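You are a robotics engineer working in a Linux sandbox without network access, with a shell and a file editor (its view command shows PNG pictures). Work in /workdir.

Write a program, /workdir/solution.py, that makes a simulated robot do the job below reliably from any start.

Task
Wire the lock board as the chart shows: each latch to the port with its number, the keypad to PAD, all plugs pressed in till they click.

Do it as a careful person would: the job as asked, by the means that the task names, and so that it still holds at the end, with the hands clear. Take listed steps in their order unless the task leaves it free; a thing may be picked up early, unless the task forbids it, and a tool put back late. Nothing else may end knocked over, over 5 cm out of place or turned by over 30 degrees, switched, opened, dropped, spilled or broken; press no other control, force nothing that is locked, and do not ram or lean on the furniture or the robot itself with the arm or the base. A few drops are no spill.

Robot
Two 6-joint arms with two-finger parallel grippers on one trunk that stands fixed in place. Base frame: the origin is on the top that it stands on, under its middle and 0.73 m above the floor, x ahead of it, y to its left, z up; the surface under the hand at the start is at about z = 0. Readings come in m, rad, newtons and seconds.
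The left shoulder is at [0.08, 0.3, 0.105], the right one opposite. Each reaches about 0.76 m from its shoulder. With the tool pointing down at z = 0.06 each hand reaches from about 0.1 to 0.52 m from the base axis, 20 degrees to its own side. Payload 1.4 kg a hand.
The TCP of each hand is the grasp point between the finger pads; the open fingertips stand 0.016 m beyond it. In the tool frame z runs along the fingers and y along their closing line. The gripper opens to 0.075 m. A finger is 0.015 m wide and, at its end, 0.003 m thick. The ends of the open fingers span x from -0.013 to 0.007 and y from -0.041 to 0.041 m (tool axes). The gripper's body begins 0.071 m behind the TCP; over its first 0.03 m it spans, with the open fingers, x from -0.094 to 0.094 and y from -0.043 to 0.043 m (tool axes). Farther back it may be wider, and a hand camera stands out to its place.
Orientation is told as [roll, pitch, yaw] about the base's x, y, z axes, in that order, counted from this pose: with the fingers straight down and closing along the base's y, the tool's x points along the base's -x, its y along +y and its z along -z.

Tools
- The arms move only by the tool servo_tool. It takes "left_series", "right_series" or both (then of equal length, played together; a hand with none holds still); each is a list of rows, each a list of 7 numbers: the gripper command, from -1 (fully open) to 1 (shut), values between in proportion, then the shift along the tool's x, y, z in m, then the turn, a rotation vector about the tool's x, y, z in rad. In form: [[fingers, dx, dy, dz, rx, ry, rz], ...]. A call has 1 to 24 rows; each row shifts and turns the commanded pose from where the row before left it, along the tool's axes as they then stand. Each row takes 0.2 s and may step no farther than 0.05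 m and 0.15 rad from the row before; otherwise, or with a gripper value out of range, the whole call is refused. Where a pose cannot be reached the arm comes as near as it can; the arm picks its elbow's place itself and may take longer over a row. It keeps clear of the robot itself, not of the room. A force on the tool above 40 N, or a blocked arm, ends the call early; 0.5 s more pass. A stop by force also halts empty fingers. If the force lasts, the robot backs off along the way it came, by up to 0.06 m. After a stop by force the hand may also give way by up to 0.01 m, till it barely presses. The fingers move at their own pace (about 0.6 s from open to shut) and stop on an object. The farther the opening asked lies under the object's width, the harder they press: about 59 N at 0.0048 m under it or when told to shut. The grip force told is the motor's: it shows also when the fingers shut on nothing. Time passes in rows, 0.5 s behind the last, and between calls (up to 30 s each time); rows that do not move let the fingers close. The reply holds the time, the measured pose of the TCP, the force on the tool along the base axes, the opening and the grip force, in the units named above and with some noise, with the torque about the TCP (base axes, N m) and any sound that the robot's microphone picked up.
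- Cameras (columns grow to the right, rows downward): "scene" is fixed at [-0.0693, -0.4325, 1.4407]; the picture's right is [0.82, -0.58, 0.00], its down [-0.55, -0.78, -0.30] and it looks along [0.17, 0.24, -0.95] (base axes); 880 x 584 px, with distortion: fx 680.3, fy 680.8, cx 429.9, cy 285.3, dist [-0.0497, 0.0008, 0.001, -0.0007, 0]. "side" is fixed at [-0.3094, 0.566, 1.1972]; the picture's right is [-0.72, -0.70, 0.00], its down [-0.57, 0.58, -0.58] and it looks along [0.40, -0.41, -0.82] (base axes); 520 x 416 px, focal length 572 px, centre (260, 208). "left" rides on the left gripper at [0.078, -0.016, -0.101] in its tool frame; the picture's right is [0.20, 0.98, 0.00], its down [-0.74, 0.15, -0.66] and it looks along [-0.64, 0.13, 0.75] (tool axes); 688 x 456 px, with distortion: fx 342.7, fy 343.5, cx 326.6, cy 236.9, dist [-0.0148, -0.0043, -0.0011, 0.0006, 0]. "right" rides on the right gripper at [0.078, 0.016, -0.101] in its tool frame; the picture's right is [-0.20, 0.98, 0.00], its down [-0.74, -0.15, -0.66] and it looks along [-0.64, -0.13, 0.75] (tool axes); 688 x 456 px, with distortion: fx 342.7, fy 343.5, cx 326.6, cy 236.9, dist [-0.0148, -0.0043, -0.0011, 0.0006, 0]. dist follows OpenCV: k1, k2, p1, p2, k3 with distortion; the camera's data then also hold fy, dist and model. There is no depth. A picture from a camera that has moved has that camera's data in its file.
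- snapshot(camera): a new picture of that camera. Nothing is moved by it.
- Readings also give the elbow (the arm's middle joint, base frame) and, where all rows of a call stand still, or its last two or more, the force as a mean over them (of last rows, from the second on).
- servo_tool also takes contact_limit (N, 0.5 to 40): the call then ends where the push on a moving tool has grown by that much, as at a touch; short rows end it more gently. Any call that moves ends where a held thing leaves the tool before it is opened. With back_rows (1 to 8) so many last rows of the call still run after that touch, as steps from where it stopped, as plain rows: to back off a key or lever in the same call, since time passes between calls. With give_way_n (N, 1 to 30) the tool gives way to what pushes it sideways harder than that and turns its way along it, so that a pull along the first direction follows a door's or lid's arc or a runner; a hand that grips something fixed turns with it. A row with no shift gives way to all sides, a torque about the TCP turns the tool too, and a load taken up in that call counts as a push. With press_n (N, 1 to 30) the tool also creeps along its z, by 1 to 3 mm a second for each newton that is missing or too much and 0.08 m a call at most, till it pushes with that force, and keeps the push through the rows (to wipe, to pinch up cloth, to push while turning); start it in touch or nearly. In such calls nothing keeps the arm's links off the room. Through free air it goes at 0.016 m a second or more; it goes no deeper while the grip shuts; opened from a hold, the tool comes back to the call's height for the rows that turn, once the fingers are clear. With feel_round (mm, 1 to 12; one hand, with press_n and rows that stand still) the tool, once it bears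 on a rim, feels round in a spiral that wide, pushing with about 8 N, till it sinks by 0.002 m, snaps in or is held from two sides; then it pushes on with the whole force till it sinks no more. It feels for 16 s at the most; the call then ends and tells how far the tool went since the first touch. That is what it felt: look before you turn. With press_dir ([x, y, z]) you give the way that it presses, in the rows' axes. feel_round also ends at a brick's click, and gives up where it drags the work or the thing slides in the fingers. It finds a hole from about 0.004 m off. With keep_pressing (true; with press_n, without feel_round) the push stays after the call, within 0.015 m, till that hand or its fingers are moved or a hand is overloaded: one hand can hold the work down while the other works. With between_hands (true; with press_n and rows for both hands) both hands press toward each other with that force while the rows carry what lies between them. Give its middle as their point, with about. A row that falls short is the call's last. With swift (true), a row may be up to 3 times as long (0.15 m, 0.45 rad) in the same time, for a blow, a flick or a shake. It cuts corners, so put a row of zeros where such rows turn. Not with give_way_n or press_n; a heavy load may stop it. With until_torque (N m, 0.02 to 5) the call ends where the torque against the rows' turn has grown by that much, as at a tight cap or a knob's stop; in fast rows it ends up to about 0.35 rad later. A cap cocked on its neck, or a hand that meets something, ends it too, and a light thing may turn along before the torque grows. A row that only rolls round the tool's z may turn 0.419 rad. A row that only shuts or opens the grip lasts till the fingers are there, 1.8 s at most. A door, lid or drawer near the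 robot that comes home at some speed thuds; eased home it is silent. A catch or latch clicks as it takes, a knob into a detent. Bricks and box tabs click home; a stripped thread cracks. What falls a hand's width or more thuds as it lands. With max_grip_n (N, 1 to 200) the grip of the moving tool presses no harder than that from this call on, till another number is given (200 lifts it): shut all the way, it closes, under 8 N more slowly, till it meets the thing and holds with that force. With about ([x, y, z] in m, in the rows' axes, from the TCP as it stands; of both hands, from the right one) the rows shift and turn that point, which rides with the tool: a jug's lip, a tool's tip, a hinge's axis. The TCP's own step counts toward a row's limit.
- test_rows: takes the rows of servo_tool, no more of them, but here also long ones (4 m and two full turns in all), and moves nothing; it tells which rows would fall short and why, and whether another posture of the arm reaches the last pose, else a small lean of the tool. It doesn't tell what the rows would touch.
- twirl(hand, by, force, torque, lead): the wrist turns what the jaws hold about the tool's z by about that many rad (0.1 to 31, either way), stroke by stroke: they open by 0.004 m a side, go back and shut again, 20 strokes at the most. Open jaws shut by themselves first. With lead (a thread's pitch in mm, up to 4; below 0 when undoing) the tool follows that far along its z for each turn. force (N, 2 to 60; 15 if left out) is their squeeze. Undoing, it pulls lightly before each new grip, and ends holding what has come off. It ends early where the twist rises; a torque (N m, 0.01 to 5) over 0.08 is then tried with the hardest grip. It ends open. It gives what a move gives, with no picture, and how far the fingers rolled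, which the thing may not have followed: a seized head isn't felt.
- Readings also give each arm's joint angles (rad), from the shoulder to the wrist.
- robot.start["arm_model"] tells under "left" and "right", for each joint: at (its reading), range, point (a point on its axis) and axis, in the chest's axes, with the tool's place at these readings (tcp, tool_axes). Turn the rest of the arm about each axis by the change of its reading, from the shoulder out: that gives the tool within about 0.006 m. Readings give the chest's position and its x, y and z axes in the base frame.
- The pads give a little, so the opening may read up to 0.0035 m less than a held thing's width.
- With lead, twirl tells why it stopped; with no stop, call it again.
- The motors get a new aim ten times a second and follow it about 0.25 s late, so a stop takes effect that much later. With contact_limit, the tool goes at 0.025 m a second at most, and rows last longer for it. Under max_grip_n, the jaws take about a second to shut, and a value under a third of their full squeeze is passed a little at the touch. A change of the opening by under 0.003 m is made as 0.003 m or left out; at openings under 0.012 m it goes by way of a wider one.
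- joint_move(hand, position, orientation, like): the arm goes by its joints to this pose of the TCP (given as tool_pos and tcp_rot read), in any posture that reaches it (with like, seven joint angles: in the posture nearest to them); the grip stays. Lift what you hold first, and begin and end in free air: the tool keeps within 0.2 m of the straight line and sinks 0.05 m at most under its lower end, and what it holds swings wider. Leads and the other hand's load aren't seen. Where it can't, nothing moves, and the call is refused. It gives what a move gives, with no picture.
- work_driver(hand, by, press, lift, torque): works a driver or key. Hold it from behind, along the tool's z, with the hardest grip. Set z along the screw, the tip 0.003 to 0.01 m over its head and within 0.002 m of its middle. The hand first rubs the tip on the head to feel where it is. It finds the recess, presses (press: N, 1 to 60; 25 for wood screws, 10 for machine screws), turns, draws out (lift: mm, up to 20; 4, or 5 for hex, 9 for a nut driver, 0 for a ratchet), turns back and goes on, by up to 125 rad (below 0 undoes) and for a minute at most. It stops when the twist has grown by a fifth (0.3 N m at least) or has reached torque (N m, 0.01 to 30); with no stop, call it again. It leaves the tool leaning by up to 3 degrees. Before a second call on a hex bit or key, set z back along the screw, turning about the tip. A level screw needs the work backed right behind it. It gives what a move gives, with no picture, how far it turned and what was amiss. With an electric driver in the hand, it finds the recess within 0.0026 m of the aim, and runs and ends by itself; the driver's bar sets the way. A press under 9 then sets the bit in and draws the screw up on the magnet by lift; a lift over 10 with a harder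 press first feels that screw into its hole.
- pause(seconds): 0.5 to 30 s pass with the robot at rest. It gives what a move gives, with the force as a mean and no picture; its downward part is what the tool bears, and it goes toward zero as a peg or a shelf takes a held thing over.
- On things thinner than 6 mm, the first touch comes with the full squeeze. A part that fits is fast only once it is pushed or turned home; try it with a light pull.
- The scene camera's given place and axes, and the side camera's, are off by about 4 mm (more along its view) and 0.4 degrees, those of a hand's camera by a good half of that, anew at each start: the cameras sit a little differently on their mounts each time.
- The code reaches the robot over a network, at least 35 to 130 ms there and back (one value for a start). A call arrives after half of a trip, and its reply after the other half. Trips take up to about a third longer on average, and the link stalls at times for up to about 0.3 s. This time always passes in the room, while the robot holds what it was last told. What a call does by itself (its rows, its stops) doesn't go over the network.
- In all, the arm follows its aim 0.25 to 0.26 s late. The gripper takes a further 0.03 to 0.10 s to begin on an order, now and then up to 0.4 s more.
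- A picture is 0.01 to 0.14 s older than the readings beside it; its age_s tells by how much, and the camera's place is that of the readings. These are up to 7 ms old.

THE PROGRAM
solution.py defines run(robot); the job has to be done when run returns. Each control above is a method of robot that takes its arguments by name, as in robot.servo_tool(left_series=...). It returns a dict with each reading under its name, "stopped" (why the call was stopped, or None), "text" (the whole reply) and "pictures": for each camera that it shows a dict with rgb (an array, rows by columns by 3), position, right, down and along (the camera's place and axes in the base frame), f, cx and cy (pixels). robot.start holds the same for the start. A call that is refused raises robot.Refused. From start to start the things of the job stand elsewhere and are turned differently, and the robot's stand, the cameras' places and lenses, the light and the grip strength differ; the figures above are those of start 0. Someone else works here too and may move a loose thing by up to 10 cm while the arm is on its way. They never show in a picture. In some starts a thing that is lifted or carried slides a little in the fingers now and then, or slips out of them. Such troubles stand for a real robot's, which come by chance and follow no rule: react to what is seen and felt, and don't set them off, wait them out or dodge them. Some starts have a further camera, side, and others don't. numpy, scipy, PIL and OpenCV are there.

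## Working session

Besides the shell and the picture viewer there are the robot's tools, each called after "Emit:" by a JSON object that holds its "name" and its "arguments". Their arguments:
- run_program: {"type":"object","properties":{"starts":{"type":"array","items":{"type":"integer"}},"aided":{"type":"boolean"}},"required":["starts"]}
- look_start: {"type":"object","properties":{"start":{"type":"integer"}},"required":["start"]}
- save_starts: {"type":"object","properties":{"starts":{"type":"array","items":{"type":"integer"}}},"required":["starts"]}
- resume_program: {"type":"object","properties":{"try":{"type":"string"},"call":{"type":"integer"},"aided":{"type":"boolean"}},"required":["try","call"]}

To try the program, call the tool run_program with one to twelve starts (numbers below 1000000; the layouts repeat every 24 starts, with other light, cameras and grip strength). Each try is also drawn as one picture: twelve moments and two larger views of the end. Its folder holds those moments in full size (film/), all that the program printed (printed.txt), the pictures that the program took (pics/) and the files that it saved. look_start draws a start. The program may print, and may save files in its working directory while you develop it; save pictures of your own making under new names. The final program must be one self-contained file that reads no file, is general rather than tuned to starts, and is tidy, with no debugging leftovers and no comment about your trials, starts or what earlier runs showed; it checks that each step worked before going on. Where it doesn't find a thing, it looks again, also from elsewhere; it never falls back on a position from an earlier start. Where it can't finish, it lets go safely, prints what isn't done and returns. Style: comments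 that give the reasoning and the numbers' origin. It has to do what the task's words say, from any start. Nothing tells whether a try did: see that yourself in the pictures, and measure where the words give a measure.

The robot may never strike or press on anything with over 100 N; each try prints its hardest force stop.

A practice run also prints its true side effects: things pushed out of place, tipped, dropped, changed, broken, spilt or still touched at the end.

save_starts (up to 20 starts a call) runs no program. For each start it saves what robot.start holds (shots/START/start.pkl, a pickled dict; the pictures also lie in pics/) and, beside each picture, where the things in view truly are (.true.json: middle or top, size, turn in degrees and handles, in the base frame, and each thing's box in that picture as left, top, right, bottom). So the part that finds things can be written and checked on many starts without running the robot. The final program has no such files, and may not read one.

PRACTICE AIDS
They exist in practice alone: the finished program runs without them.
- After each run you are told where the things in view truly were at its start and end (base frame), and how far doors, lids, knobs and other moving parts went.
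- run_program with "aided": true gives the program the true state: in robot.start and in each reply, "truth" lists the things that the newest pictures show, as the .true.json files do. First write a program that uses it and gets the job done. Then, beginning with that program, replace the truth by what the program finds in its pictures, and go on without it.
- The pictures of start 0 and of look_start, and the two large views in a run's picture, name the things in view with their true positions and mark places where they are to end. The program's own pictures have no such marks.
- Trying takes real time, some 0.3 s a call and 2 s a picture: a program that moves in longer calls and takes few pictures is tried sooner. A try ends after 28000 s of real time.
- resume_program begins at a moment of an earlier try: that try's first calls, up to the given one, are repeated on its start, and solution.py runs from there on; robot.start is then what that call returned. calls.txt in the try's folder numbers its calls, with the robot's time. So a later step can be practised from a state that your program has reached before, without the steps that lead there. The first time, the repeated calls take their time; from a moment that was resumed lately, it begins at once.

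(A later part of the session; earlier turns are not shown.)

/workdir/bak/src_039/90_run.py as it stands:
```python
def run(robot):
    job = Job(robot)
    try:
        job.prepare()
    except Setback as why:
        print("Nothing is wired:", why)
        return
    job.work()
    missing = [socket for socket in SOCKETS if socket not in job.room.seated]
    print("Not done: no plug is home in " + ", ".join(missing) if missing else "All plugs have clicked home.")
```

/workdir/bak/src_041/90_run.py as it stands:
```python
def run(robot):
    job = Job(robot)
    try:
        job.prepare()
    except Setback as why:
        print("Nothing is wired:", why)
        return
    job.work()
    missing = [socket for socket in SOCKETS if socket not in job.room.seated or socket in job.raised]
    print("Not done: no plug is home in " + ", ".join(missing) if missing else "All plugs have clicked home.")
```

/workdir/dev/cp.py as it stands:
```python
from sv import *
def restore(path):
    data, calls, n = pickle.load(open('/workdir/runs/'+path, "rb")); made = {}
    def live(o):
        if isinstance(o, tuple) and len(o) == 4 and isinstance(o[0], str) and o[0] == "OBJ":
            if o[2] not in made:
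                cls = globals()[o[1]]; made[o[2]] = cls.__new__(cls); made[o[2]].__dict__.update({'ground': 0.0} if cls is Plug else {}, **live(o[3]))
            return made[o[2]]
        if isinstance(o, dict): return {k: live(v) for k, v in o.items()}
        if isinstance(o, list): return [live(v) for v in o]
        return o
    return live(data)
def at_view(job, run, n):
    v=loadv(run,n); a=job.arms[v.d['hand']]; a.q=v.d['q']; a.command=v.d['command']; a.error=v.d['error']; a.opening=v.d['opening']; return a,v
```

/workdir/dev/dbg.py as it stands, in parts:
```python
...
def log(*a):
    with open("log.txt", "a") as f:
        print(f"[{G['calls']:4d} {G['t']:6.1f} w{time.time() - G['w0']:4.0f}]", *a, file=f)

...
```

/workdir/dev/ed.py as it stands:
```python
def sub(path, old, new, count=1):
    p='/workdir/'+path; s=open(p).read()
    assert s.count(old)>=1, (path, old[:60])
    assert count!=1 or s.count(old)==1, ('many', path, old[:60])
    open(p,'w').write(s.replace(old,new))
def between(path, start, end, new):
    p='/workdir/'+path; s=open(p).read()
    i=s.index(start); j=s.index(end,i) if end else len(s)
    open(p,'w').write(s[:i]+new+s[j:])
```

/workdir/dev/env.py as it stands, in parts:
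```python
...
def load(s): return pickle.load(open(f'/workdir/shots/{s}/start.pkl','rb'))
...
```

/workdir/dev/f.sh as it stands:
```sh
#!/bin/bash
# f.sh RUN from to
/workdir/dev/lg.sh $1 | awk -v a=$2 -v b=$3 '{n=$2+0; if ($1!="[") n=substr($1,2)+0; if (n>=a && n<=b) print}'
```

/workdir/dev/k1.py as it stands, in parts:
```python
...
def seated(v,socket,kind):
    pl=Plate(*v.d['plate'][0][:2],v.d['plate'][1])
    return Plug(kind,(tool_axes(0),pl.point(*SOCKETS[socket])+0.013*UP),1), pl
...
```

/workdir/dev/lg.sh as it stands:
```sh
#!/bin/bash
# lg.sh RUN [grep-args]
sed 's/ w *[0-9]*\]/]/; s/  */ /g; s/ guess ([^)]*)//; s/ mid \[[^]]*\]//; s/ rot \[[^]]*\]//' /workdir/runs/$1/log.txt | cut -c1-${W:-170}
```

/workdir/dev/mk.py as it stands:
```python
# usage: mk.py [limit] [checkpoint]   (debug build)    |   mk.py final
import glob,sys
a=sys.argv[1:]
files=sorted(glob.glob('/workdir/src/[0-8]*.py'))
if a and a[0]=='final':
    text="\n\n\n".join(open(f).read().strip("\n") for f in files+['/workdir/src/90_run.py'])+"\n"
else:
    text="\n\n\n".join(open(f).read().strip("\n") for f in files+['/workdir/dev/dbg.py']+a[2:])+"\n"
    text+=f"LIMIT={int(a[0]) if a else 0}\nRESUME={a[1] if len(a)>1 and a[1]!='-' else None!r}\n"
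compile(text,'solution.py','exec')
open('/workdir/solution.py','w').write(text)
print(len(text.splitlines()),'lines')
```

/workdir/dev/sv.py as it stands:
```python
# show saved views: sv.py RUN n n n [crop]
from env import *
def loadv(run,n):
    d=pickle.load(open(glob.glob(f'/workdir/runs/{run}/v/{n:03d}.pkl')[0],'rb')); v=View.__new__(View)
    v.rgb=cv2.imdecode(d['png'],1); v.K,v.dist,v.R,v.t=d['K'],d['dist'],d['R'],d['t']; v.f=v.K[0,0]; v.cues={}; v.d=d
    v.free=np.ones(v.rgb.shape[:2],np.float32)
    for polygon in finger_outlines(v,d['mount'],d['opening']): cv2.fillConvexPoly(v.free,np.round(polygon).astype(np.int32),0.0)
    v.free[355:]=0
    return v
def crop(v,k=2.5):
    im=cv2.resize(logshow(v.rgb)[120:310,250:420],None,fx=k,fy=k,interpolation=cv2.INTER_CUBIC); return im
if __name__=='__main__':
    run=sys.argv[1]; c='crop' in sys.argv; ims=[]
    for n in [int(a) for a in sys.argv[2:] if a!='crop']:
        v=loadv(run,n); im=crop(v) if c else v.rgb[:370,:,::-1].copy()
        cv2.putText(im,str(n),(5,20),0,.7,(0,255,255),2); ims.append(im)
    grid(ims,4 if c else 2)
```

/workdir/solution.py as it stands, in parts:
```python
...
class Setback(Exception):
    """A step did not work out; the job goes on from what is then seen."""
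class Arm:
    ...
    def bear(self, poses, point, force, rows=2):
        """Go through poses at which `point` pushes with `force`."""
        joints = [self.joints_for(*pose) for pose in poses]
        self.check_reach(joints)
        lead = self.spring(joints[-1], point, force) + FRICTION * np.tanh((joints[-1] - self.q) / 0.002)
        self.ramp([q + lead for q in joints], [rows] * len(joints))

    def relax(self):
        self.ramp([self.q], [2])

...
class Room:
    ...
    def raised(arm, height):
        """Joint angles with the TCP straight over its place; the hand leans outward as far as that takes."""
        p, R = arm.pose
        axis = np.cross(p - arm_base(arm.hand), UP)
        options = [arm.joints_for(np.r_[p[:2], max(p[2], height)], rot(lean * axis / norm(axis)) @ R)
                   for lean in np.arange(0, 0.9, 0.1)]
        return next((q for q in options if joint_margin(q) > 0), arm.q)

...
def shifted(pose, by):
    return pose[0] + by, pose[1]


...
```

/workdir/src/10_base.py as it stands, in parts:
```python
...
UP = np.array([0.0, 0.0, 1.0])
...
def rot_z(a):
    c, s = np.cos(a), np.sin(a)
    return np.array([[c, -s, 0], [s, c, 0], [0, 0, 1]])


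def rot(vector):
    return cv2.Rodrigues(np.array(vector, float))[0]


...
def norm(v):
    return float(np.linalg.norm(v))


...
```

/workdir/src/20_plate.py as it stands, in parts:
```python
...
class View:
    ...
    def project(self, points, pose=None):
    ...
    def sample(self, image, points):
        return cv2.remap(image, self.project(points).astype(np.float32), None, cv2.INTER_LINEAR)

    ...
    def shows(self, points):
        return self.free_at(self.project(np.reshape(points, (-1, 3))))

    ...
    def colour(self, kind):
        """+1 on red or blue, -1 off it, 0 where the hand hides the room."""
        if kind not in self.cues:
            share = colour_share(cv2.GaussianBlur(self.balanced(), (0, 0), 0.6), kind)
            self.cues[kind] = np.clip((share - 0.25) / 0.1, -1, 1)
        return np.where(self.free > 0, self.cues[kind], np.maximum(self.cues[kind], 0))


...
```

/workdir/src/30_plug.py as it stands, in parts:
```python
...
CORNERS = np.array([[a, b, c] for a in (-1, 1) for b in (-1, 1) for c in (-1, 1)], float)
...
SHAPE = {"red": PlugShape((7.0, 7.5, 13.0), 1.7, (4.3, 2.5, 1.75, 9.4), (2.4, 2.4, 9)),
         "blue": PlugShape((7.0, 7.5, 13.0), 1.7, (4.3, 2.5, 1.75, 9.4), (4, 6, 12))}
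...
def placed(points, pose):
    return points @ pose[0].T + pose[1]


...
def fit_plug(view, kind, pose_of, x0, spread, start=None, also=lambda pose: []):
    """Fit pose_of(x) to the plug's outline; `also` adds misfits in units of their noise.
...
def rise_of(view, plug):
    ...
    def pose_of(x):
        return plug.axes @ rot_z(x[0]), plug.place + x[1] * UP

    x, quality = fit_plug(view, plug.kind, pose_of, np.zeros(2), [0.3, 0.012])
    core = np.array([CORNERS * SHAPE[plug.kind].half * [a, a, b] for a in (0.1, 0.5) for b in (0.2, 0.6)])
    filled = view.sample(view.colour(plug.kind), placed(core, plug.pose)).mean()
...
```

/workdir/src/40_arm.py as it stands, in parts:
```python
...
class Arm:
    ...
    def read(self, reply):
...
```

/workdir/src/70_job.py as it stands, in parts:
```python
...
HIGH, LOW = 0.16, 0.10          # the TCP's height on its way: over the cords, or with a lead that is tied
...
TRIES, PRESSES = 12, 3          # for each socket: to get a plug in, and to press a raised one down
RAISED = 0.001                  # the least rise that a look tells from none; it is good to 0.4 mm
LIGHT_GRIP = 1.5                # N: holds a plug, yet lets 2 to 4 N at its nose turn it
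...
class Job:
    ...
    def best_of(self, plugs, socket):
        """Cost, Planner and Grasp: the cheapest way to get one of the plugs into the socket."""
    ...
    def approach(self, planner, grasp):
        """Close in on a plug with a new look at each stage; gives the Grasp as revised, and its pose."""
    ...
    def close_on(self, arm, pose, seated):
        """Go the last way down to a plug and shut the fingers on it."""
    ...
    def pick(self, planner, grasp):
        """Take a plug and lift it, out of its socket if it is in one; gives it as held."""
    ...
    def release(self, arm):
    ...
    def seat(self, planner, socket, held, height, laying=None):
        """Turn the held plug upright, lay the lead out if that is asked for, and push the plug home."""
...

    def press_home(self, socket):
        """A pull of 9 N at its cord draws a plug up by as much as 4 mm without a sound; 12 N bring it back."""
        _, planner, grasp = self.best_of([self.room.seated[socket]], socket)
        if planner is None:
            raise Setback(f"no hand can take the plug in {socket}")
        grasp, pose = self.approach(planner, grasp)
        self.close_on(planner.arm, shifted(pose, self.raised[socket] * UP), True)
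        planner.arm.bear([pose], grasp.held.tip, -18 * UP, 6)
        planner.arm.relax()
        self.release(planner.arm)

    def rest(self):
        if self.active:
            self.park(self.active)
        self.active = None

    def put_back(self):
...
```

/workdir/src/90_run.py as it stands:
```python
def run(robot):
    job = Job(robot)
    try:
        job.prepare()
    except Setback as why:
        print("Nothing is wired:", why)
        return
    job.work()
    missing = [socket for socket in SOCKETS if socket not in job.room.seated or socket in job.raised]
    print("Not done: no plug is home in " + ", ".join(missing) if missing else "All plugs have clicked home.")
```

```bash
cd /workdir/dev; cat > rises2.py <<'E'
import re,glob,sys,collections,numpy as np
for f in sorted(glob.glob('/workdir/runs/'+sys.argv[1]+'*/log.txt')):
    for b in re.split(r'(?m)^(?=.*=== CONNECT)',open(f).read())[1:]:
        if 'CONNECT inspect' not in b[:60]: continue
        d=collections.defaultdict(list); tr={}; v=None
        for l in b.splitlines():
            m=re.search(r'  v(\d+) ',l)
            if m: v=m[1]
            m=re.search(r'rise (.*): (\S+) w(\S+) \[(.*)\]',l)
            if m:
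                d[m[1]].append((float(m[2]),float(m[3]),v))
                if m[4]: tr[m[1]]=float(m[4].split(',')[0])
        for k,v in d.items():
            r,w=np.array([(0,.45),*[x[:2] for x in v]]).T
            if r@w/w.sum()>0.85 or tr.get(k,0)>=0.033:
                print(f[14:26],b[:5],k,tr.get(k),f"{r@w/w.sum():.2f}",' '.join(f"{a:.1f}/{b:.0f}@{c}" for a,b,c in v if b>0.3))
E
python3 rises2.py 041
```

```text
041_start27/ [ 790 keypad None 1.59 2.1/2@222 1.6/4@223
041_start27/ [ 790 port 2 0.032 0.96 0.1/1@223 0.7/4@224 1.1/2@225 1.1/4@226 0.6/3@227 0.5/4@228 1.3/13@229
041_start27/ [ 790 port 1 0.032 1.04 0.3/1@223 -1.9/2@224 1.7/3@228 2.3/4@229
041_start27/ [ 835 keypad None 0.87 0.9/3@234 0.9/4@235
041_start28/ [ 735 PAD None 0.87 0.7/8@200 0.5/6@201 1.2/8@202 1.3/13@203 -0.2/4@205
041_start28/ [ 735 port 1 0.033 2.77 2.9/1@200 2.8/2@204 3.0/6@205
041_start37/ [ 406 keypad None 1.15 1.2/3@118 0.4/3@119 1.5/8@122 1.2/5@123 1.2/4@124
041_start37/ [ 813 keypad None 0.90 2.1/2@245 1.4/3@246 0.5/9@247
041_start37/ [ 813 port 6 None 2.41 3.3/7@245 1.6/3@246 0.6/2@247 2.2/10@248 4.8/2@249
041_start37/ [ 840 keypad None 0.88 1.4/4@252 0.6/6@253
041_start37/ [ 840 port 6 None 1.25 0.9/2@252 2.2/2@253 1.2/6@254 1.2/6@255
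041_start37/ [ 864 keypad None 0.90 1.4/4@259 0.6/6@260
041_start39/ [ 675 port 4 0.032 0.89 0.6/2@199 0.0/1@201 1.2/6@202 0.9/5@203 1.1/4@204 0.9/8@205
041_start39/ [ 675 port 1 0.032 1.01 0.5/1@202 1.4/2@203 0.6/2@204 1.6/2@205
041_start39/ [ 704 keypad None 0.94 1.6/4@208 0.6/6@209
041_start39/ [ 704 port 4 0.032 1.10 1.1/3@208 4.4/1@209 0.6/4@210
041_start39/ [ 727 port 2 None 0.87 0.7/2@214 1.2/3@216 0.9/3@217
041_start39/ [ 727 port 4 0.032 1.95 1.1/5@214 4.6/2@216 1.9/5@217
041_start39/ [ 727 port 1 0.032 0.89 0.1/2@215 1.3/3@216 1.2/3@217
041_start39/ [ 749 port 2 None 0.86 0.9/3@220 1.1/1@221 1.1/3@222 0.8/5@223
041_start39/ [ 749 port 1 0.032 1.11 4.2/1@220 0.1/2@221 1.8/4@222 0.5/4@223
041_start41/ [ 678 port 1 0.032 0.89 1.7/3@192 1.6/2@196 0.9/5@198 0.2/2@200
041_start41/ [ 678 latch 3 0.034 1.69 1.3/7@192 1.9/12@193 1.9/8@194 2.0/5@195 1.9/11@196 -0.1/1@197 1.7/9@198 0.8/2@199
041_start44/ [ 816 port 2 0.032 0.93 1.0/2@216 1.0/4@219
041_start44/ [ 816 port 1 0.032 0.87 0.7/1@216 0.7/3@218 1.1/4@219
041_start44/ [ 816 port 3 0.034 2.16 2.2/7@216 2.3/5@217 2.3/6@218 2.1/11@219
041_start44/ [ 838 port 3 0.034 1.04 1.4/6@222 0.7/18@223 1.2/9@224 1.3/10@225
041_start44/ [ 838 port 5 0.031 0.88 -0.5/2@222 1.0/4@223 0.9/8@224 1.1/10@225
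041_start44/ [ 838 port 1 0.032 0.93 1.2/3@223 1.4/2@224 0.2/2@225
041_start44/ [ 861 port 3 0.033 0.56 1.1/6@228 -0.1/14@229 1.3/4@230 1.3/3@231
041_start46/ [ 926 port 3 0.032 1.09 1.0/5@270 1.1/12@272 1.2/4@273 0.7/4@275 1.4/7@276 1.0/12@277
041_start46/ [ 957 port 2 None 0.87 1.1/2@281 1.4/3@282 0.2/3@284
041_start46/ [ 957 port 3 0.032 1.22 1.3/5@280 1.7/8@283 1.0/18@284
041_start48/ [ 743 latch 4 0.033 1.27 1.4/6@212 1.1/6@213 1.3/3@214 1.4/4@215
041_start48/ [ 743 latch 5 0.034 3.81 4.1/6@216
```

```bash
cd /workdir/dev; cat zoom.py; W=170 ./f.sh 041_start44 816 900 | grep -v "rise" | head -90; ls ../runs/041_start44/cp08*
```

```text
# zoom.py RUN socket n n ...
from cp import *
run,sock=sys.argv[1:3]; ims=[]
for n in map(int,sys.argv[3:]):
    v=loadv(run,n); pl=Plate(*v.d['plate'][0][:2],v.d['plate'][1]); c=pl.point(*SOCKETS[sock],13)
    u=v.project(c[None])[0]; r=0.028*v.f/((c-v.t)@v.R[:,2]); k=170/r
    M=np.array([[k,0,170-k*u[0]],[0,k,170-k*u[1]]]); im=cv2.warpAffine(v.rgb[...,::-1].copy(),M,(340,340),flags=cv2.INTER_CUBIC)
    im=np.uint8(255*(im/255.)**0.7)
    tr=[(t['centre'][2],t['tilt']) for t in v.d['truth'] or [] if t['name'].endswith('plug') and norm(np.array(t['centre'])+v.d['error'][8:11]-c)<0.022]
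    cv2.putText(im,f'{n} {tr}',(5,20),0,.5,(0,255,255),1); ims.append(im)
grid(ims,4)
[ 816 1144.0] === CONNECT inspect
[ 818 1145.6] v216 right [-149.2 -112. 144.2] f-120 t-15 r0 marks 12 d[-0.3 -0.1 -0.1] 
[ 820 1148.6] v217 right [-212.6 -96.5 141.6] f-180 t-15 r-0 marks 18 d[ 0.1 -0.5 0.1] 
[ 822 1150.9] v218 right [-94.8 5.4 159. ] f-180 t-30 r-0 marks 12 d[-0.3 -0.8 -0. ] 
[ 824 1153.5] v219 right [-61.4 -66.5 155. ] f-120 t-30 r0 marks 6 d[-0.7 1.2 -0. ] 
[ 824 1153.5] RAISED {'port 3': np.float64(2.2)}
[ 824 1153.5] === CONNECT press port 3
[ 824 1153.5] best of 1: 1.5 r[-42. 28. 31.] hd0 tl0 y0.0 q1.00 right [-45.6 27. 39.9] f-165 t-15 r0
[ 826 1156.5] v220 right [-57.9 21.5 89.8] f-165 t-15 r-0 marks 8 d[ 0.8 -1. 0.3] 
[ 826 1156.5] track r[-42. 28. 31.] hd0 tl0 y0.0 q1.00 TRUE[-30.1 28. 30.5] hd-167 tl2
[ 826 1156.5] grasp 1.4 [-45.6 27. 39.9] f-165 t-15 r0 (x-1.3 y0.0 z9.5 a15) 0.032
[ 828 1158.1] v221 right [-50.8 28.9 55.7] f-165 t-15 r-0 marks 8 d[-0.9 1.3 0.5] 
[ 828 1158.1] track r[-42. 28. 31.] hd0 tl0 y0.0 q1.00 TRUE[-30.2 28. 30.4] hd-167 tl2
[ 829 1159.6] settled off [-0.2 -0.1 -2.5]
[ 834 1166.6] bear [ -0. -0. -18.] aim [-42. 28. 9.] got [-43.8 28.6 5.2] F [ 0.9 1.1 17.8]
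[ 838 1171.0] === CONNECT inspect
[ 840 1172.6] v222 right [-174.4 -77.6 141.2] f-180 t-14 r-1 marks 19 d[ 0.5 -0.6 0. ] 
[ 842 1174.7] v223 right [-65. -79.7 153.7] f-180 t-30 r-0 marks 7 d[-0.8 1.4 0.6] 
[ 844 1176.7] v224 right [-78.7 -25.1 157.6] f-150 t-30 r-0 marks 8 d[ 0.3 -1.8 0. ] 
[ 846 1177.9] v225 right [-61.8 -22.2 156. ] f-150 t-30 r-0 marks 7 d[-0.9 1.8 -0.2] 
[ 846 1177.9] RAISED {'port 3': np.float64(1.0)}
[ 846 1177.9] === CONNECT press port 3
[ 846 1177.9] best of 1: 1.5 r[-42. 28. 31.] hd0 tl0 y0.0 q1.00 right [-45.6 27. 39.9] f-165 t-15 r0
[ 848 1180.2] v226 right [-60.1 23. 90. ] f-165 t-15 r-0 marks 10 d[ 0.8 -1. 0.2] 
[ 848 1180.2] track r[-42. 28. 31.] hd0 tl0 y0.0 q1.00 TRUE[-31. 26.9 30.4] hd-167 tl4
[ 848 1180.2] grasp 1.4 [-45.6 27. 39.9] f-165 t-15 r0 (x-1.3 y0.0 z9.5 a15) 0.032
[ 850 1181.9] v227 right [-50.8 28.5 53.6] f-165 t-15 r-0 marks 7 d[-0.8 1.2 0.1] 
[ 850 1181.9] track r[-42. 28. 31.] hd0 tl0 y0.0 q1.00 TRUE[-31. 26.9 30.4] hd-167 tl4
[ 852 1183.9] settled off [-0.5 0.7 -1.2]
[ 857 1191.6] bear [ -0. -0. -18.] aim [-42. 28. 9.] got [-45.2 29.5 4.6] F [-1.1 -3.2 16.7]
[ 861 1196.1] === CONNECT inspect
[ 863 1197.8] v228 right [-172.2 -73.4 141.6] f180 t-15 r-0 marks 20 d[ 0.5 -0.8 0. ] 
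[ 865 1199.7] v229 right [-65.9 -81. 153.6] f-179 t-30 r-0 marks 7 d[-1.1 1.6 0.3] 
[ 867 1201.7] v230 right [-59. -25.8 157.7] f-150 t-30 r-1 marks 6 d[ 0.3 -1.3 0.3] 
[ 869 1203.7] v231 right [-20.2 -64.8 157.5] f-119 t-30 r0 marks 5 d[-0.7 1.7 -0.3] 
[ 869 1203.7] RAISED {}
[ 870 1208.1] END seated ['keypad', 'PAD', 'latch 2', 'port 2', 'latch 4', 'port 4', 'latch 6', 'port 6', 'latch 1', 'port 1', 'latch 3', 'port 3', 'latch 5', 'port 5']
../runs/041_start44/cp0816.pkl
../runs/041_start44/cp0824.pkl
../runs/041_start44/cp0838.pkl
../runs/041_start44/cp0846.pkl
../runs/041_start44/cp0861.pkl
```

View /workdir/dev/t.png

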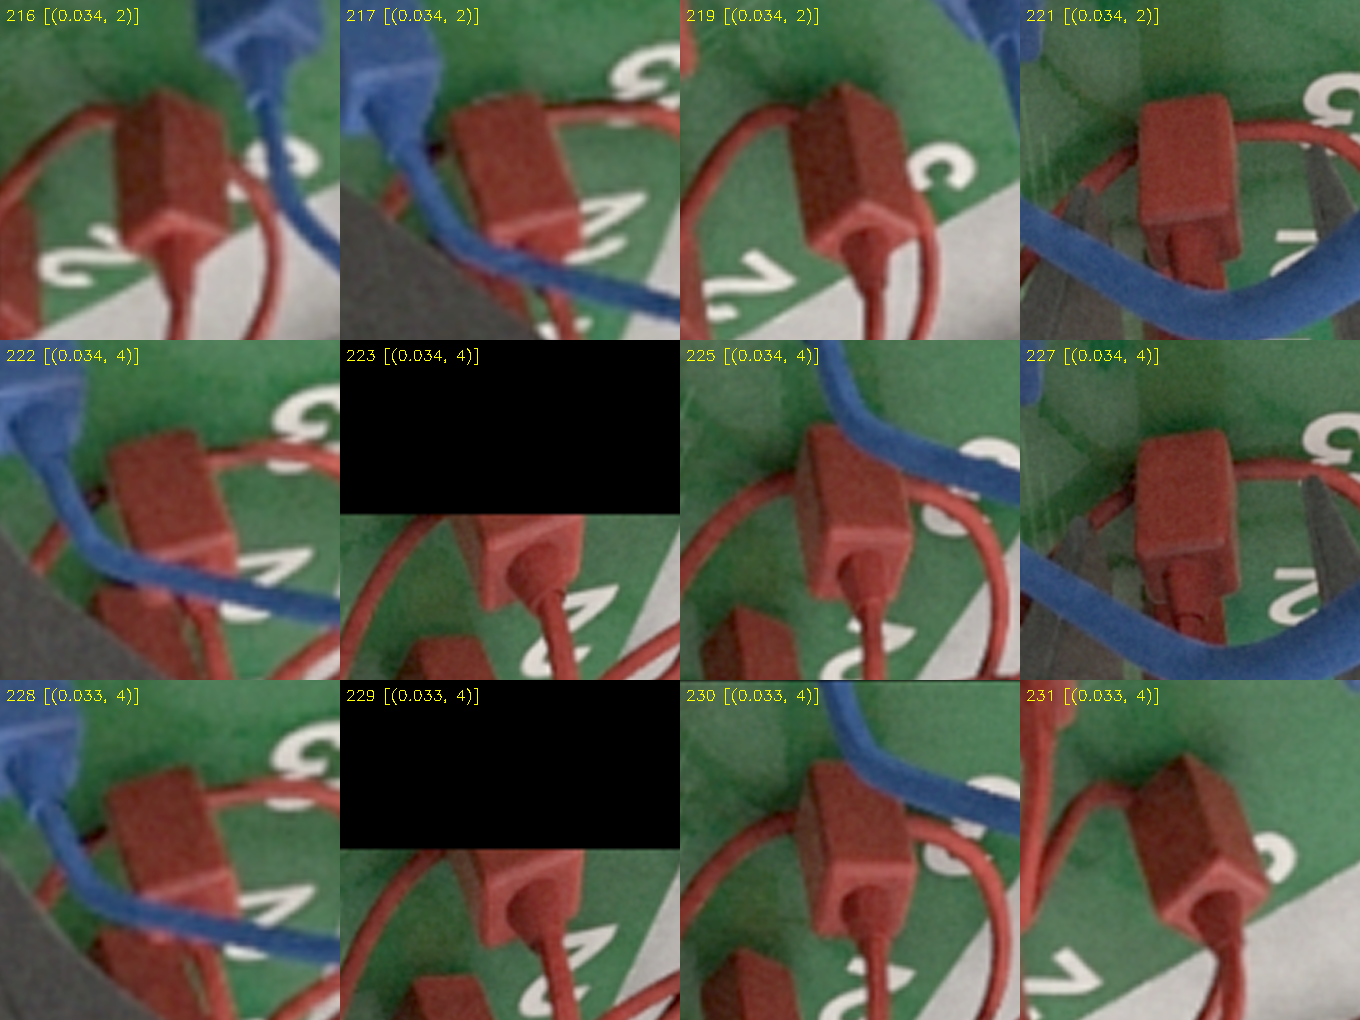

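```bash
cd /workdir/dev; python3 zoom.py 041_start39 "port 4" 202 203 204 205 208 209 210 214 215 216 217 221; cp t.png t1.png; python3 zoom.py 041_start46 "port 3" 270 272 273 276 277 280 283 284; cp t.png t2.png
```

```text
(no output)
```

View /workdir/dev/t1.png

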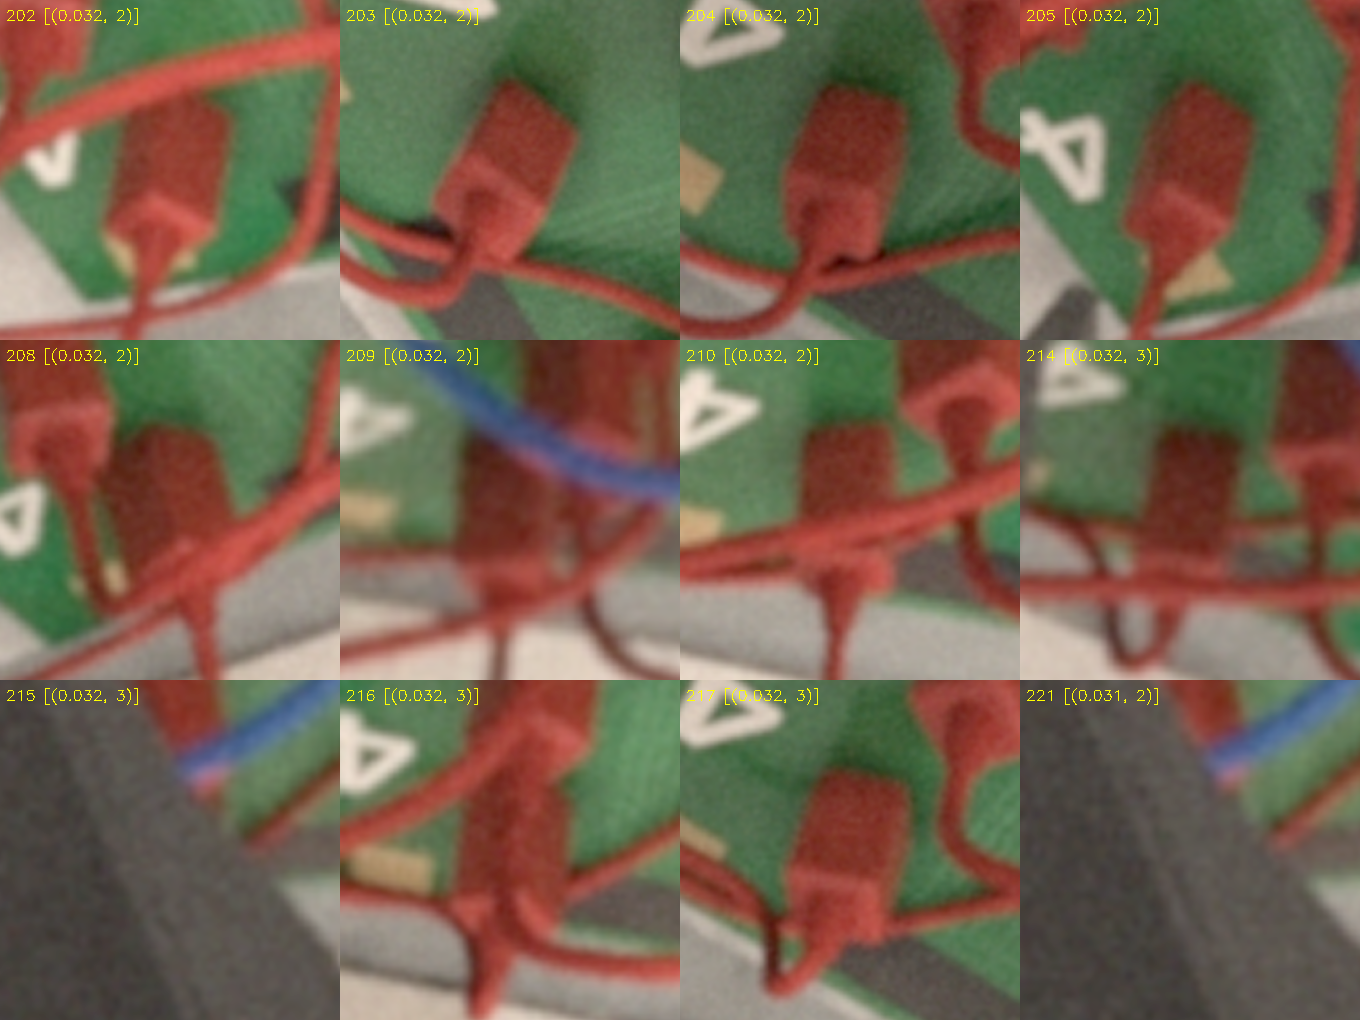

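View /workdir/dev/t2.png

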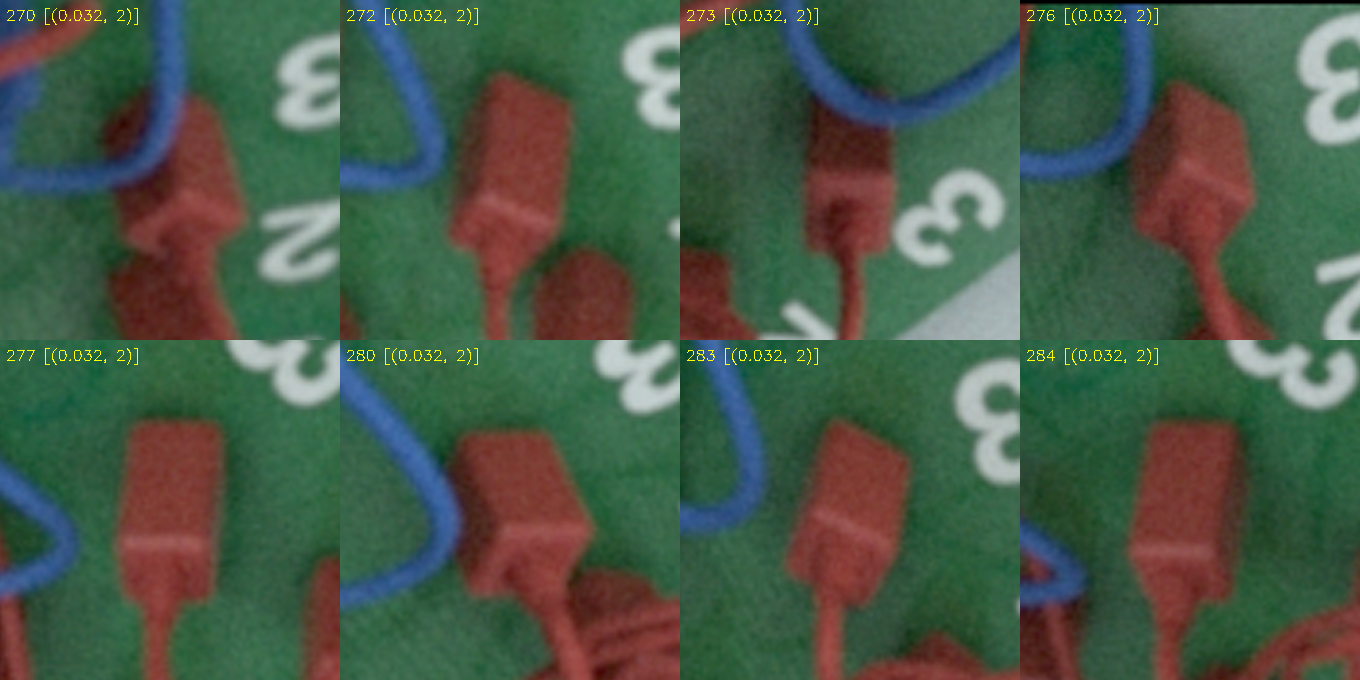

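```bash
cd /workdir/dev; cat cp.py; cat ../src/20_plate.py | sed -n 1,110p
```

```text
from sv import *
def restore(path):
    data, calls, n = pickle.load(open('/workdir/runs/'+path, "rb")); made = {}
    def live(o):
        if isinstance(o, tuple) and len(o) == 4 and isinstance(o[0], str) and o[0] == "OBJ":
            if o[2] not in made:
                cls = globals()[o[1]]; made[o[2]] = cls.__new__(cls); made[o[2]].__dict__.update({'ground': 0.0} if cls is Plug else {}, **live(o[3]))
            return made[o[2]]
        if isinstance(o, dict): return {k: live(v) for k, v in o.items()}
        if isinstance(o, list): return [live(v) for v in o]
        return o
    return live(data)
def at_view(job, run, n):
    v=loadv(run,n); a=job.arms[v.d['hand']]; a.q=v.d['q']; a.command=v.d['command']; a.error=v.d['error']; a.opening=v.d['opening']; return a,v
# ---------------------------------------------------------------------------
# Pictures
# ---------------------------------------------------------------------------

class View:
    """A picture with its lens and the camera's pose (columns of R: right, down, along)."""

    def __init__(self, picture):
        self.rgb = np.ascontiguousarray(picture["rgb"])
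        self.f = picture["f"]
        self.K = np.array([[self.f, 0, picture["cx"]], [0, picture.get("fy", self.f), picture["cy"]], [0, 0, 1.0]])
        self.dist = np.array(picture.get("dist", np.zeros(5)), float)
        u, _, vt = np.linalg.svd(np.array([picture[k] for k in ("right", "down", "along")]).T)
        self.R, self.t = u @ vt, np.array(picture["position"], float)
        self.free = np.ones(self.rgb.shape[:2], np.float32)     # 0 where the hand hides the room
        self.cues = {}

    def seen_from(self, pose):
        view = copy.copy(self)
        view.R, view.t = pose
        return view

    def project(self, points, pose=None):
        R, t = pose or (self.R, self.t)
        Q = (np.asarray(points, float) - t) @ R
        z = np.maximum(Q[..., 2], 1e-3)
        x, y = np.clip(Q[..., 0] / z, -1.6, 1.6), np.clip(Q[..., 1] / z, -1.6, 1.6)
        k1, k2, p1, p2, k3 = self.dist
        r = x * x + y * y
        g = 1 + r * (k1 + r * (k2 + r * k3))
        uv = np.stack([self.K[0, 0] * (x * g + 2 * p1 * x * y + p2 * (r + 2 * x * x)) + self.K[0, 2],
                       self.K[1, 1] * (y * g + p1 * (r + 2 * y * y) + 2 * p2 * x * y) + self.K[1, 2]], -1)
        uv[Q[..., 2] < 1e-3] = -1e3
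        return uv

    def rays(self, pixels):
        flat = cv2.undistortPoints(np.array(pixels, float).reshape(-1, 1, 2), self.K, self.dist).reshape(-1, 2)
        return np.c_[flat, np.ones(len(flat))] @ self.R.T

    def sample(self, image, points):
        return cv2.remap(image, self.project(points).astype(np.float32), None, cv2.INTER_LINEAR)

    def free_at(self, pixels):
        return map_coordinates(self.free, [pixels[:, 1], pixels[:, 0]], order=0) > 0.5

    def shows(self, points):
        return self.free_at(self.project(np.reshape(points, (-1, 3))))

    def balanced(self):
        """The picture without its colour cast: bench and plate, which fill most of it, are grey."""
        if "grey" not in self.cues:
            image = cv2.GaussianBlur(self.rgb.astype(np.float32), (0, 0), 0.6)
            some = image[::6, ::6].reshape(-1, 3)
            level = some.mean(1)
            grey = some[(level > 60) & (np.ptp(some, axis=1) < 0.25 * level)]
            if len(grey) > 50:
                image /= np.median(grey / grey.mean(1, keepdims=True), 0)
            self.cues["grey"] = image
        return self.cues["grey"]

    def colour(self, kind):
        """+1 on red or blue, -1 off it, 0 where the hand hides the room."""
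        if kind not in self.cues:
            share = colour_share(cv2.GaussianBlur(self.balanced(), (0, 0), 0.6), kind)
            self.cues[kind] = np.clip((share - 0.25) / 0.1, -1, 1)
        return np.where(self.free > 0, self.cues[kind], np.maximum(self.cues[kind], 0))


def colour_share(rgb, kind):
    """How red or blue a colour is, whatever the light; the last terms cancel yellow and teal."""
    r, g, b = np.moveaxis(rgb, -1, 0)
    if kind == "red":
        return (r - g - np.maximum(g - b - 4, 0)) / (r + 7)
    return 1.6 * (b - g - 0.5 * np.maximum(2 * g - r - b, 0)) / (b + 7)


def hull(pixels):
    return cv2.convexHull(pixels.astype(np.float32), clockwise=False)[:, 0].astype(float)


def outside(polygon, pixels):
    """Distance of pixels outside a convex polygon; negative within."""
    edge = np.roll(polygon, -1, 0) - polygon
    normal = np.c_[edge[:, 1], -edge[:, 0]] / (np.linalg.norm(edge, axis=1)[:, None] + 1e-9)
    return (pixels @ normal.T - (polygon * normal).sum(1)).max(1)


def along_outline(polygon, spacing, corner):
    """Points along a convex polygon, `corner` pixels clear of its corners, with outward normals."""
    rows = [np.zeros((0, 4))]
    for a, b in zip(polygon, np.roll(polygon, -1, 0)):
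        length = norm(b - a)
        d = (b - a) / max(length, 1e-9)
        rows += [np.r_[a + s * d, d[1], -d[0]][None] for s in np.arange(corner, min(length, 400) - corner, spacing)]
    rows = np.vstack(rows)
    return rows[:, :2], rows[:, 2:]


def profiles(image, points, normals, steps, order=1):
    at = points[:, None] + normals[:, None] * steps[:, None]
    return map_coordinates(image, [at[..., 1], at[..., 0]], order=order)


def masked_match(image, mask, template, noise):
    """Normalised correlation over the unmasked pixels; 0 where most of the pattern is hidden."""
    def corr(a, b):
        return cv2.matchTemplate(a, b, cv2.TM_CCORR)

    T, I, ones = template - template.mean(), (image - image.mean()) * mask, np.ones_like(template)
    n, sum_i, sum_t = corr(mask, ones) + 1e-3, corr(I, ones), corr(mask, T)
```

```bash
cd /workdir/dev; cat > rise3.py <<'E'
from cp import *
import re,glob,os,sys
def variants(view,plug):
    out={}
    shown=view.shows(placed(SHAPE[plug.kind].body,plug.pose)).mean()
    ppm=norm(np.diff(view.project([plug.place, plug.place + 0.001 * UP]), axis=0))
    core = np.array([CORNERS * SHAPE[plug.kind].half * [a, a, b] for a in (0.1, 0.5) for b in (0.2, 0.6)])
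    filled = view.sample(view.colour(plug.kind), placed(core, plug.pose)).mean()
    for name,lean,piv in (('a',1e-5,0.013),('b',0.05,0.013),('c',0.05,0.020),('d',0.1,0.018),('e',0.03,0.018)):
        def pose_of(x):
            L=rot([x[2],x[3],0])
            return L@plug.axes @ rot_z(x[0]), plug.place + (x[1]-piv) * UP + L[:,2]*piv
        x,q=fit_plug(view,plug.kind,pose_of,np.zeros(4),[0.3,0.012,lean,lean])
        out[name]=(x,q)
    return dict(shown=shown,ppm=ppm,filled=filled,fits=out)
rows=[]
part=int(sys.argv[1])
for i,f in enumerate(sorted(glob.glob('/workdir/runs/041*/log.txt'))):
    if i%2!=part: continue
    run=f.split('/')[-2]
    for b in re.split(r'(?m)^(?=.*=== CONNECT)',open(f).read())[1:]:
        if 'CONNECT inspect' not in b[:60]: continue
        call=int(b[1:5]); job=restore(f'{run}/cp{call:04d}.pkl')
        for n in re.findall(r'  v(\d+) ',b):
            v=loadv(run,int(n))
            for s,plug in job.room.seated.items():
                if not v.shows(plug.place)[0]: continue
                tr=[(t['centre'][2],t['tilt']) for t in v.d['truth'] or [] if t['name'].endswith('plug') and norm(np.array(t['centre'])+v.d['error'][8:11]-plug.place)<0.022]
                rows.append(dict(run=run,call=call,n=int(n),s=s,tr=tr,**variants(v,plug)))
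pickle.dump(rows,open(f'rise3_{part}.pkl','wb'))
E
(OMP_NUM_THREADS=1 python3 rise3.py 0 & OMP_NUM_THREADS=1 python3 rise3.py 1; wait) 2>&1 | tail -5
cat > rise4.py <<'E'
import pickle,numpy as np,collections
rows=pickle.load(open('rise3_0.pkl','rb'))+pickle.load(open('rise3_1.pkl','rb'))
G=collections.defaultdict(list)
for r in rows: G[r['run'],r['call'],r['s']].append(r)
for name in 'abcde':
  for clip,sh in ((9,0),(9,.95),(.7,.95)):
    res=collections.defaultdict(list)
    for k,v in G.items():
        tr=[r['tr'][0][0] for r in v if r['tr']]
        s=[(0,.45)]
        for r in v:
            x,q=r['fits'][name]
            if not (r['filled']>-.2 and x[1]<.0042 if q>.45 else r['filled']>.55): continue
            s.append((x[1]*1000+.35,(q*r['ppm']/.25)**2*(q>.3)*(r['shown']>sh)))
        a,w=np.array(sorted(s)).T
        m=a[np.searchsorted(np.cumsum(w),w.sum()/2)]
        if w.sum()>4: res[tr[-1] if tr else 0].append(np.average(np.clip(a,m-clip,m+clip),weights=w))
    print(name,clip,sh,*[f"| {z}: {np.percentile(res[z],[0,10,50,90,100]).round(1)}" if len(res[z])>9 else f"| {z}: {np.sort(res[z]).round(1)}" for z in sorted(res)])
E
python3 rise4.py
```

```text
a 9 0 | 0: [-1.1 -0.4  0.1  0.9  2.4] | 0.031: [-0.7 -0.3 -0.1  0.4  0.9] | 0.032: [-2.  -0.3  0.3  0.9  1.9] | 0.033: [1.2 1.2 2.8] | 0.034: [1.3 1.7 2.2 3.8]
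a 9 0.95 | 0: [-0.7 -0.3  0.1  0.9  2.3] | 0.031: [-0.7 -0.3 -0.   0.4  0.9] | 0.032: [-2.  -0.3  0.3  0.9  1.9] | 0.033: [1.2 1.2 2.8] | 0.034: [1.3 1.7 2.2 3.8]
a 0.7 0.95 | 0: [-0.7 -0.3  0.2  0.8  2.2] | 0.031: [-0.7 -0.3 -0.   0.4  0.9] | 0.032: [-1.  -0.3  0.3  0.9  1.7] | 0.033: [1.2 1.3 2.9] | 0.034: [1.3 1.8 2.2 4. ]
b 9 0 | 0: [-1.1 -0.4  0.1  0.8  2.5] | 0.031: [-0.8 -0.3 -0.1  0.3  0.8] | 0.032: [-0.9 -0.3  0.3  0.8  1.1] | 0.033: [1.  1.3 2.6] | 0.034: [1.5 2.1 2.2 2.6]
b 9 0.95 | 0: [-1.1 -0.3  0.1  0.8  2.5] | 0.031: [-0.8 -0.3 -0.1  0.3  0.8] | 0.032: [-0.7 -0.3  0.3  0.8  1.1] | 0.033: [1.  1.3 2.6] | 0.034: [1.5 2.1 2.2 2.6]
b 0.7 0.95 | 0: [-1.1 -0.3  0.1  0.7  2.6] | 0.031: [-0.8 -0.3 -0.1  0.3  1. ] | 0.032: [-0.6 -0.3  0.3  0.9  1.2] | 0.033: [1.  1.3 2.7] | 0.034: [1.5 2.1 2.3 2.4]
c 9 0 | 0: [-1.4 -0.4  0.1  0.7  2.7] | 0.031: [-0.9 -0.4 -0.1  0.2  0.8] | 0.032: [-0.9 -0.3  0.2  0.8  1.2] | 0.033: [1.3 1.3 2.6] | 0.034: [1.6 2.3 2.4 2.4]
c 9 0.95 | 0: [-1.4 -0.3  0.1  0.7  2.8] | 0.031: [-0.9 -0.4 -0.1  0.3  0.8] | 0.032: [-0.7 -0.2  0.2  0.8  1.2] | 0.033: [1.3 1.3 2.6] | 0.034: [1.6 2.3 2.4 2.5]
c 0.7 0.95 | 0: [-1.4 -0.4  0.1  0.7  2.9] | 0.031: [-0.9 -0.4 -0.1  0.2  1.1] | 0.032: [-0.5 -0.2  0.2  0.8  1.1] | 0.033: [1.3 1.3 2.6] | 0.034: [1.6 2.2 2.2 2.3]
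d 9 0 | 0: [-1.7 -0.5 -0.1  0.6  2.6] | 0.031: [-1.  -0.4 -0.1  0.2  1.2] | 0.032: [-0.8 -0.3  0.2  0.7  1.1] | 0.033: [1.2 1.5 2.4] | 0.034: [2.  2.1 2.3 2.4]
d 9 0.95 | 0: [-1.7 -0.5 -0.   0.6  2.6] | 0.031: [-1.  -0.4 -0.1  0.2  1.2] | 0.032: [-0.5 -0.3  0.2  0.7  1.3] | 0.033: [1.2 1.5 2.4] | 0.034: [2.  2.1 2.4 2.4]
d 0.7 0.95 | 0: [-1.8 -0.6 -0.   0.6  2.6] | 0.031: [-1.  -0.5 -0.1  0.3  1.5] | 0.032: [-0.5 -0.3  0.2  0.7  1.3] | 0.033: [1.2 1.5 2.4] | 0.034: [2.  2.  2.2 2.4]
e 9 0 | 0: [-0.8 -0.3  0.1  0.8  2.4] | 0.031: [-0.8 -0.3 -0.1  0.3  0.8] | 0.032: [-0.9 -0.3  0.3  0.9  1.2] | 0.033: [1.  1.4 2.7] | 0.034: [1.4 2.2 2.2 2.7]
e 9 0.95 | 0: [-1.  -0.3  0.1  0.8  2.3] | 0.031: [-0.8 -0.3 -0.1  0.3  0.8] | 0.032: [-0.7 -0.3  0.3  0.9  1.2] | 0.033: [1.  1.4 2.7] | 0.034: [1.4 2.2 2.2 2.7]
e 0.7 0.95 | 0: [-1.1 -0.3  0.1  0.8  2.4] | 0.031: [-0.8 -0.3 -0.1  0.3  1. ] | 0.032: [-0.6 -0.3  0.3  0.9  1.2] | 0.033: [1.  1.4 2.7] | 0.034: [1.4 2.2 2.2 2.5]
```

```bash
cd /workdir/dev; cat > e.py <<'E'
from ed import *
P='../src/30_plug.py'
sub(P,'''        return plug.axes @ rot_z(x[0]), plug.place + x[1] * UP

    x, quality = fit_plug(view, plug.kind, pose_of, np.zeros(2), [0.3, 0.012])
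''','''        # Its cord leans it by up to 3 degrees about the end of its nose, which could pass for a rise.
        lean = rot([x[2], x[3], 0])
        return lean @ plug.axes @ rot_z(x[0]), plug.place + x[1] * UP + 0.02 * (lean[:, 2] - UP)

    x, quality = fit_plug(view, plug.kind, pose_of, np.zeros(4), [0.3, 0.012, 0.05, 0.05])
''')
J='../src/70_job.py'
sub(J,'''RAISED = 0.001                  # the least rise that a look tells from none; it is good to 0.4 mm''',
 '''RAISED = 0.0012                 # the least rise that a look tells from none; it is good to 0.4 mm''')
between(J,'    def press_home(self, socket):','    def rest(self):','''    def press_home(self, socket):
        """A pull of 9 N at its cord draws a plug up by as much as 4 mm without a sound; 12 N bring it back."""
        _, planner, grasp = self.best_of([self.room.seated[socket]], socket)
        if planner is None:
            raise Setback(f"no hand can take the plug in {socket}")
        if self.presses[socket] == 2:
            # A plug that a press has not brought down pinches a cord, which springs free once it is out.
            self.seat(planner, socket, self.pick(planner, grasp), LOW)
            return
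        grasp, pose = self.approach(planner, grasp)
        self.close_on(planner.arm, shifted(pose, self.raised[socket] * UP), True)
        planner.arm.bear([pose], grasp.held.tip, -18 * UP, 6)
        planner.arm.relax()
        self.release(planner.arm)

''')
E
python3 e.py; cd ..; python3 dev/mk.py 0 041_start44/cp0838.pkl; grep -n "def between" -A8 dev/ed.py; grep -c "" solution.py
```

```text
2373 lines
6:def between(path, start, end, new):
7-    p='/workdir/'+path; s=open(p).read()
8-    i=s.index(start); j=s.index(end,i) if end else len(s)
9-    open(p,'w').write(s[:i]+new+s[j:])
2373Traceback (most recent call last):
  File "/workdir/dev/e.py", line 3, in <module>
    sub(P,'''        return plug.axes @ rot_z(x[0]), plug.place + x[1] * UP
    ~~~^^^^^^^^^^^^^^^^^^^^^^^^^^^^^^^^^^^^^^^^^^^^^^^^^^^^^^^^^^^^^^^^^^^^
    
    
    ...<5 lines>...
        x, quality = fit_plug(view, plug.kind, pose_of, np.zeros(4), [0.3, 0.012, 0.05, 0.05])
        ^^^^^^^^^^^^^^^^^^^^^^^^^^^^^^^^^^^^^^^^^^^^^^^^^^^^^^^^^^^^^^^^^^^^^^^^^^^^^^^^^^^^^^
    ''')
    ^^^^
  File "/workdir/dev/ed.py", line 2, in sub
    p='/workdir/'+path; s=open(p).read()
                          ~~~~^^^
FileNotFoundError: [Errno 2] No such file or directory: '/workdir/../src/30_plug.py'
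```

```bash
cd /workdir/dev; sed -i "s#'../src/#'src/#" e.py; python3 e.py; cd ..; python3 dev/mk.py 0 041_start44/cp0838.pkl; grep -n "pinches" solution.py
```

```text
2379 lines
2117:            # A plug that a press has not brought down pinches a cord, which springs free once it is out.
```

Emit:
{"name": "resume_program", "arguments": {"try": "041_start44", "call": 838, "aided": true}}

```text
start 44: the program ran to its end; ended at 1239 s after 54 calls; force stops 1, the hardest at 40 N; side effects: none; picture: runs/042_start44/film.png
truly, at the start (base frame, m): red lead middle [0.153, 0.327, 0.003]; red plug middle [0.149, 0.23, 0.007], turned 12.0 degrees; red plug middle [0.196, 0.24, 0.007], turned 12.0 degrees; red lead middle [0.23, -0.425, 0.003]; red plug middle [0.253, -0.331, 0.007], turned -180.0 degrees; red plug middle [0.206, -0.331, 0.007], turned 180.0 degrees; red lead middle [0.275, 0.352, 0.003]; red plug middle [0.289, 0.256, 0.007], turned 22.0 degrees; red plug middle [0.333, 0.275, 0.007], turned 22.0 degrees; red lead middle [0.296, -0.415, 0.003]; red plug middle [0.336, -0.327, 0.007], turned 170.0 degrees; red plug middle [0.288, -0.319, 0.007], turned 170.0 degrees; red lead middle [0.478, 0.37, 0.003]; red plug middle [0.432, 0.284, 0.007], turned -14.0 degrees; red plug middle [0.479, 0.273, 0.007], turned -14.0 degrees; red lead middle [0.505, -0.447, 0.004]
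truly, at the end (base frame, m): red lead middle [0.379, 0.003, 0.045]; red plug middle [0.408, -0.073, 0.031], turned 90.0 degrees; red plug middle [0.31, 0.105, 0.032], turned -64.0 degrees; red lead middle [0.351, -0.182, 0.041]; red plug middle [0.39, -0.195, 0.032], turned -135.0 degrees; red plug middle [0.31, -0.195, 0.031], turned -149.0 degrees; red lead middle [0.385, 0.08, 0.044]; red plug middle [0.39, 0.105, 0.031], turned -61.0 degrees; red plug middle [0.367, -0.017, 0.032], turned -30.0 degrees; red lead middle [0.406, -0.105, 0.044]; red plug middle [0.47, -0.194, 0.032], turned -150.0 degrees; red plug middle [0.409, -0.017, 0.032], turned -103.0 degrees; red lead middle [0.449, 0.008, 0.066]; red plug middle [0.47, 0.105, 0.031], turned -61.0 degrees; red plug middle [0.451, -0.017, 0.032], turned -15.0 degrees; red lead middle [0.389, -0.035, 0.046]
seated 14 t 1238.8 wall 102
```

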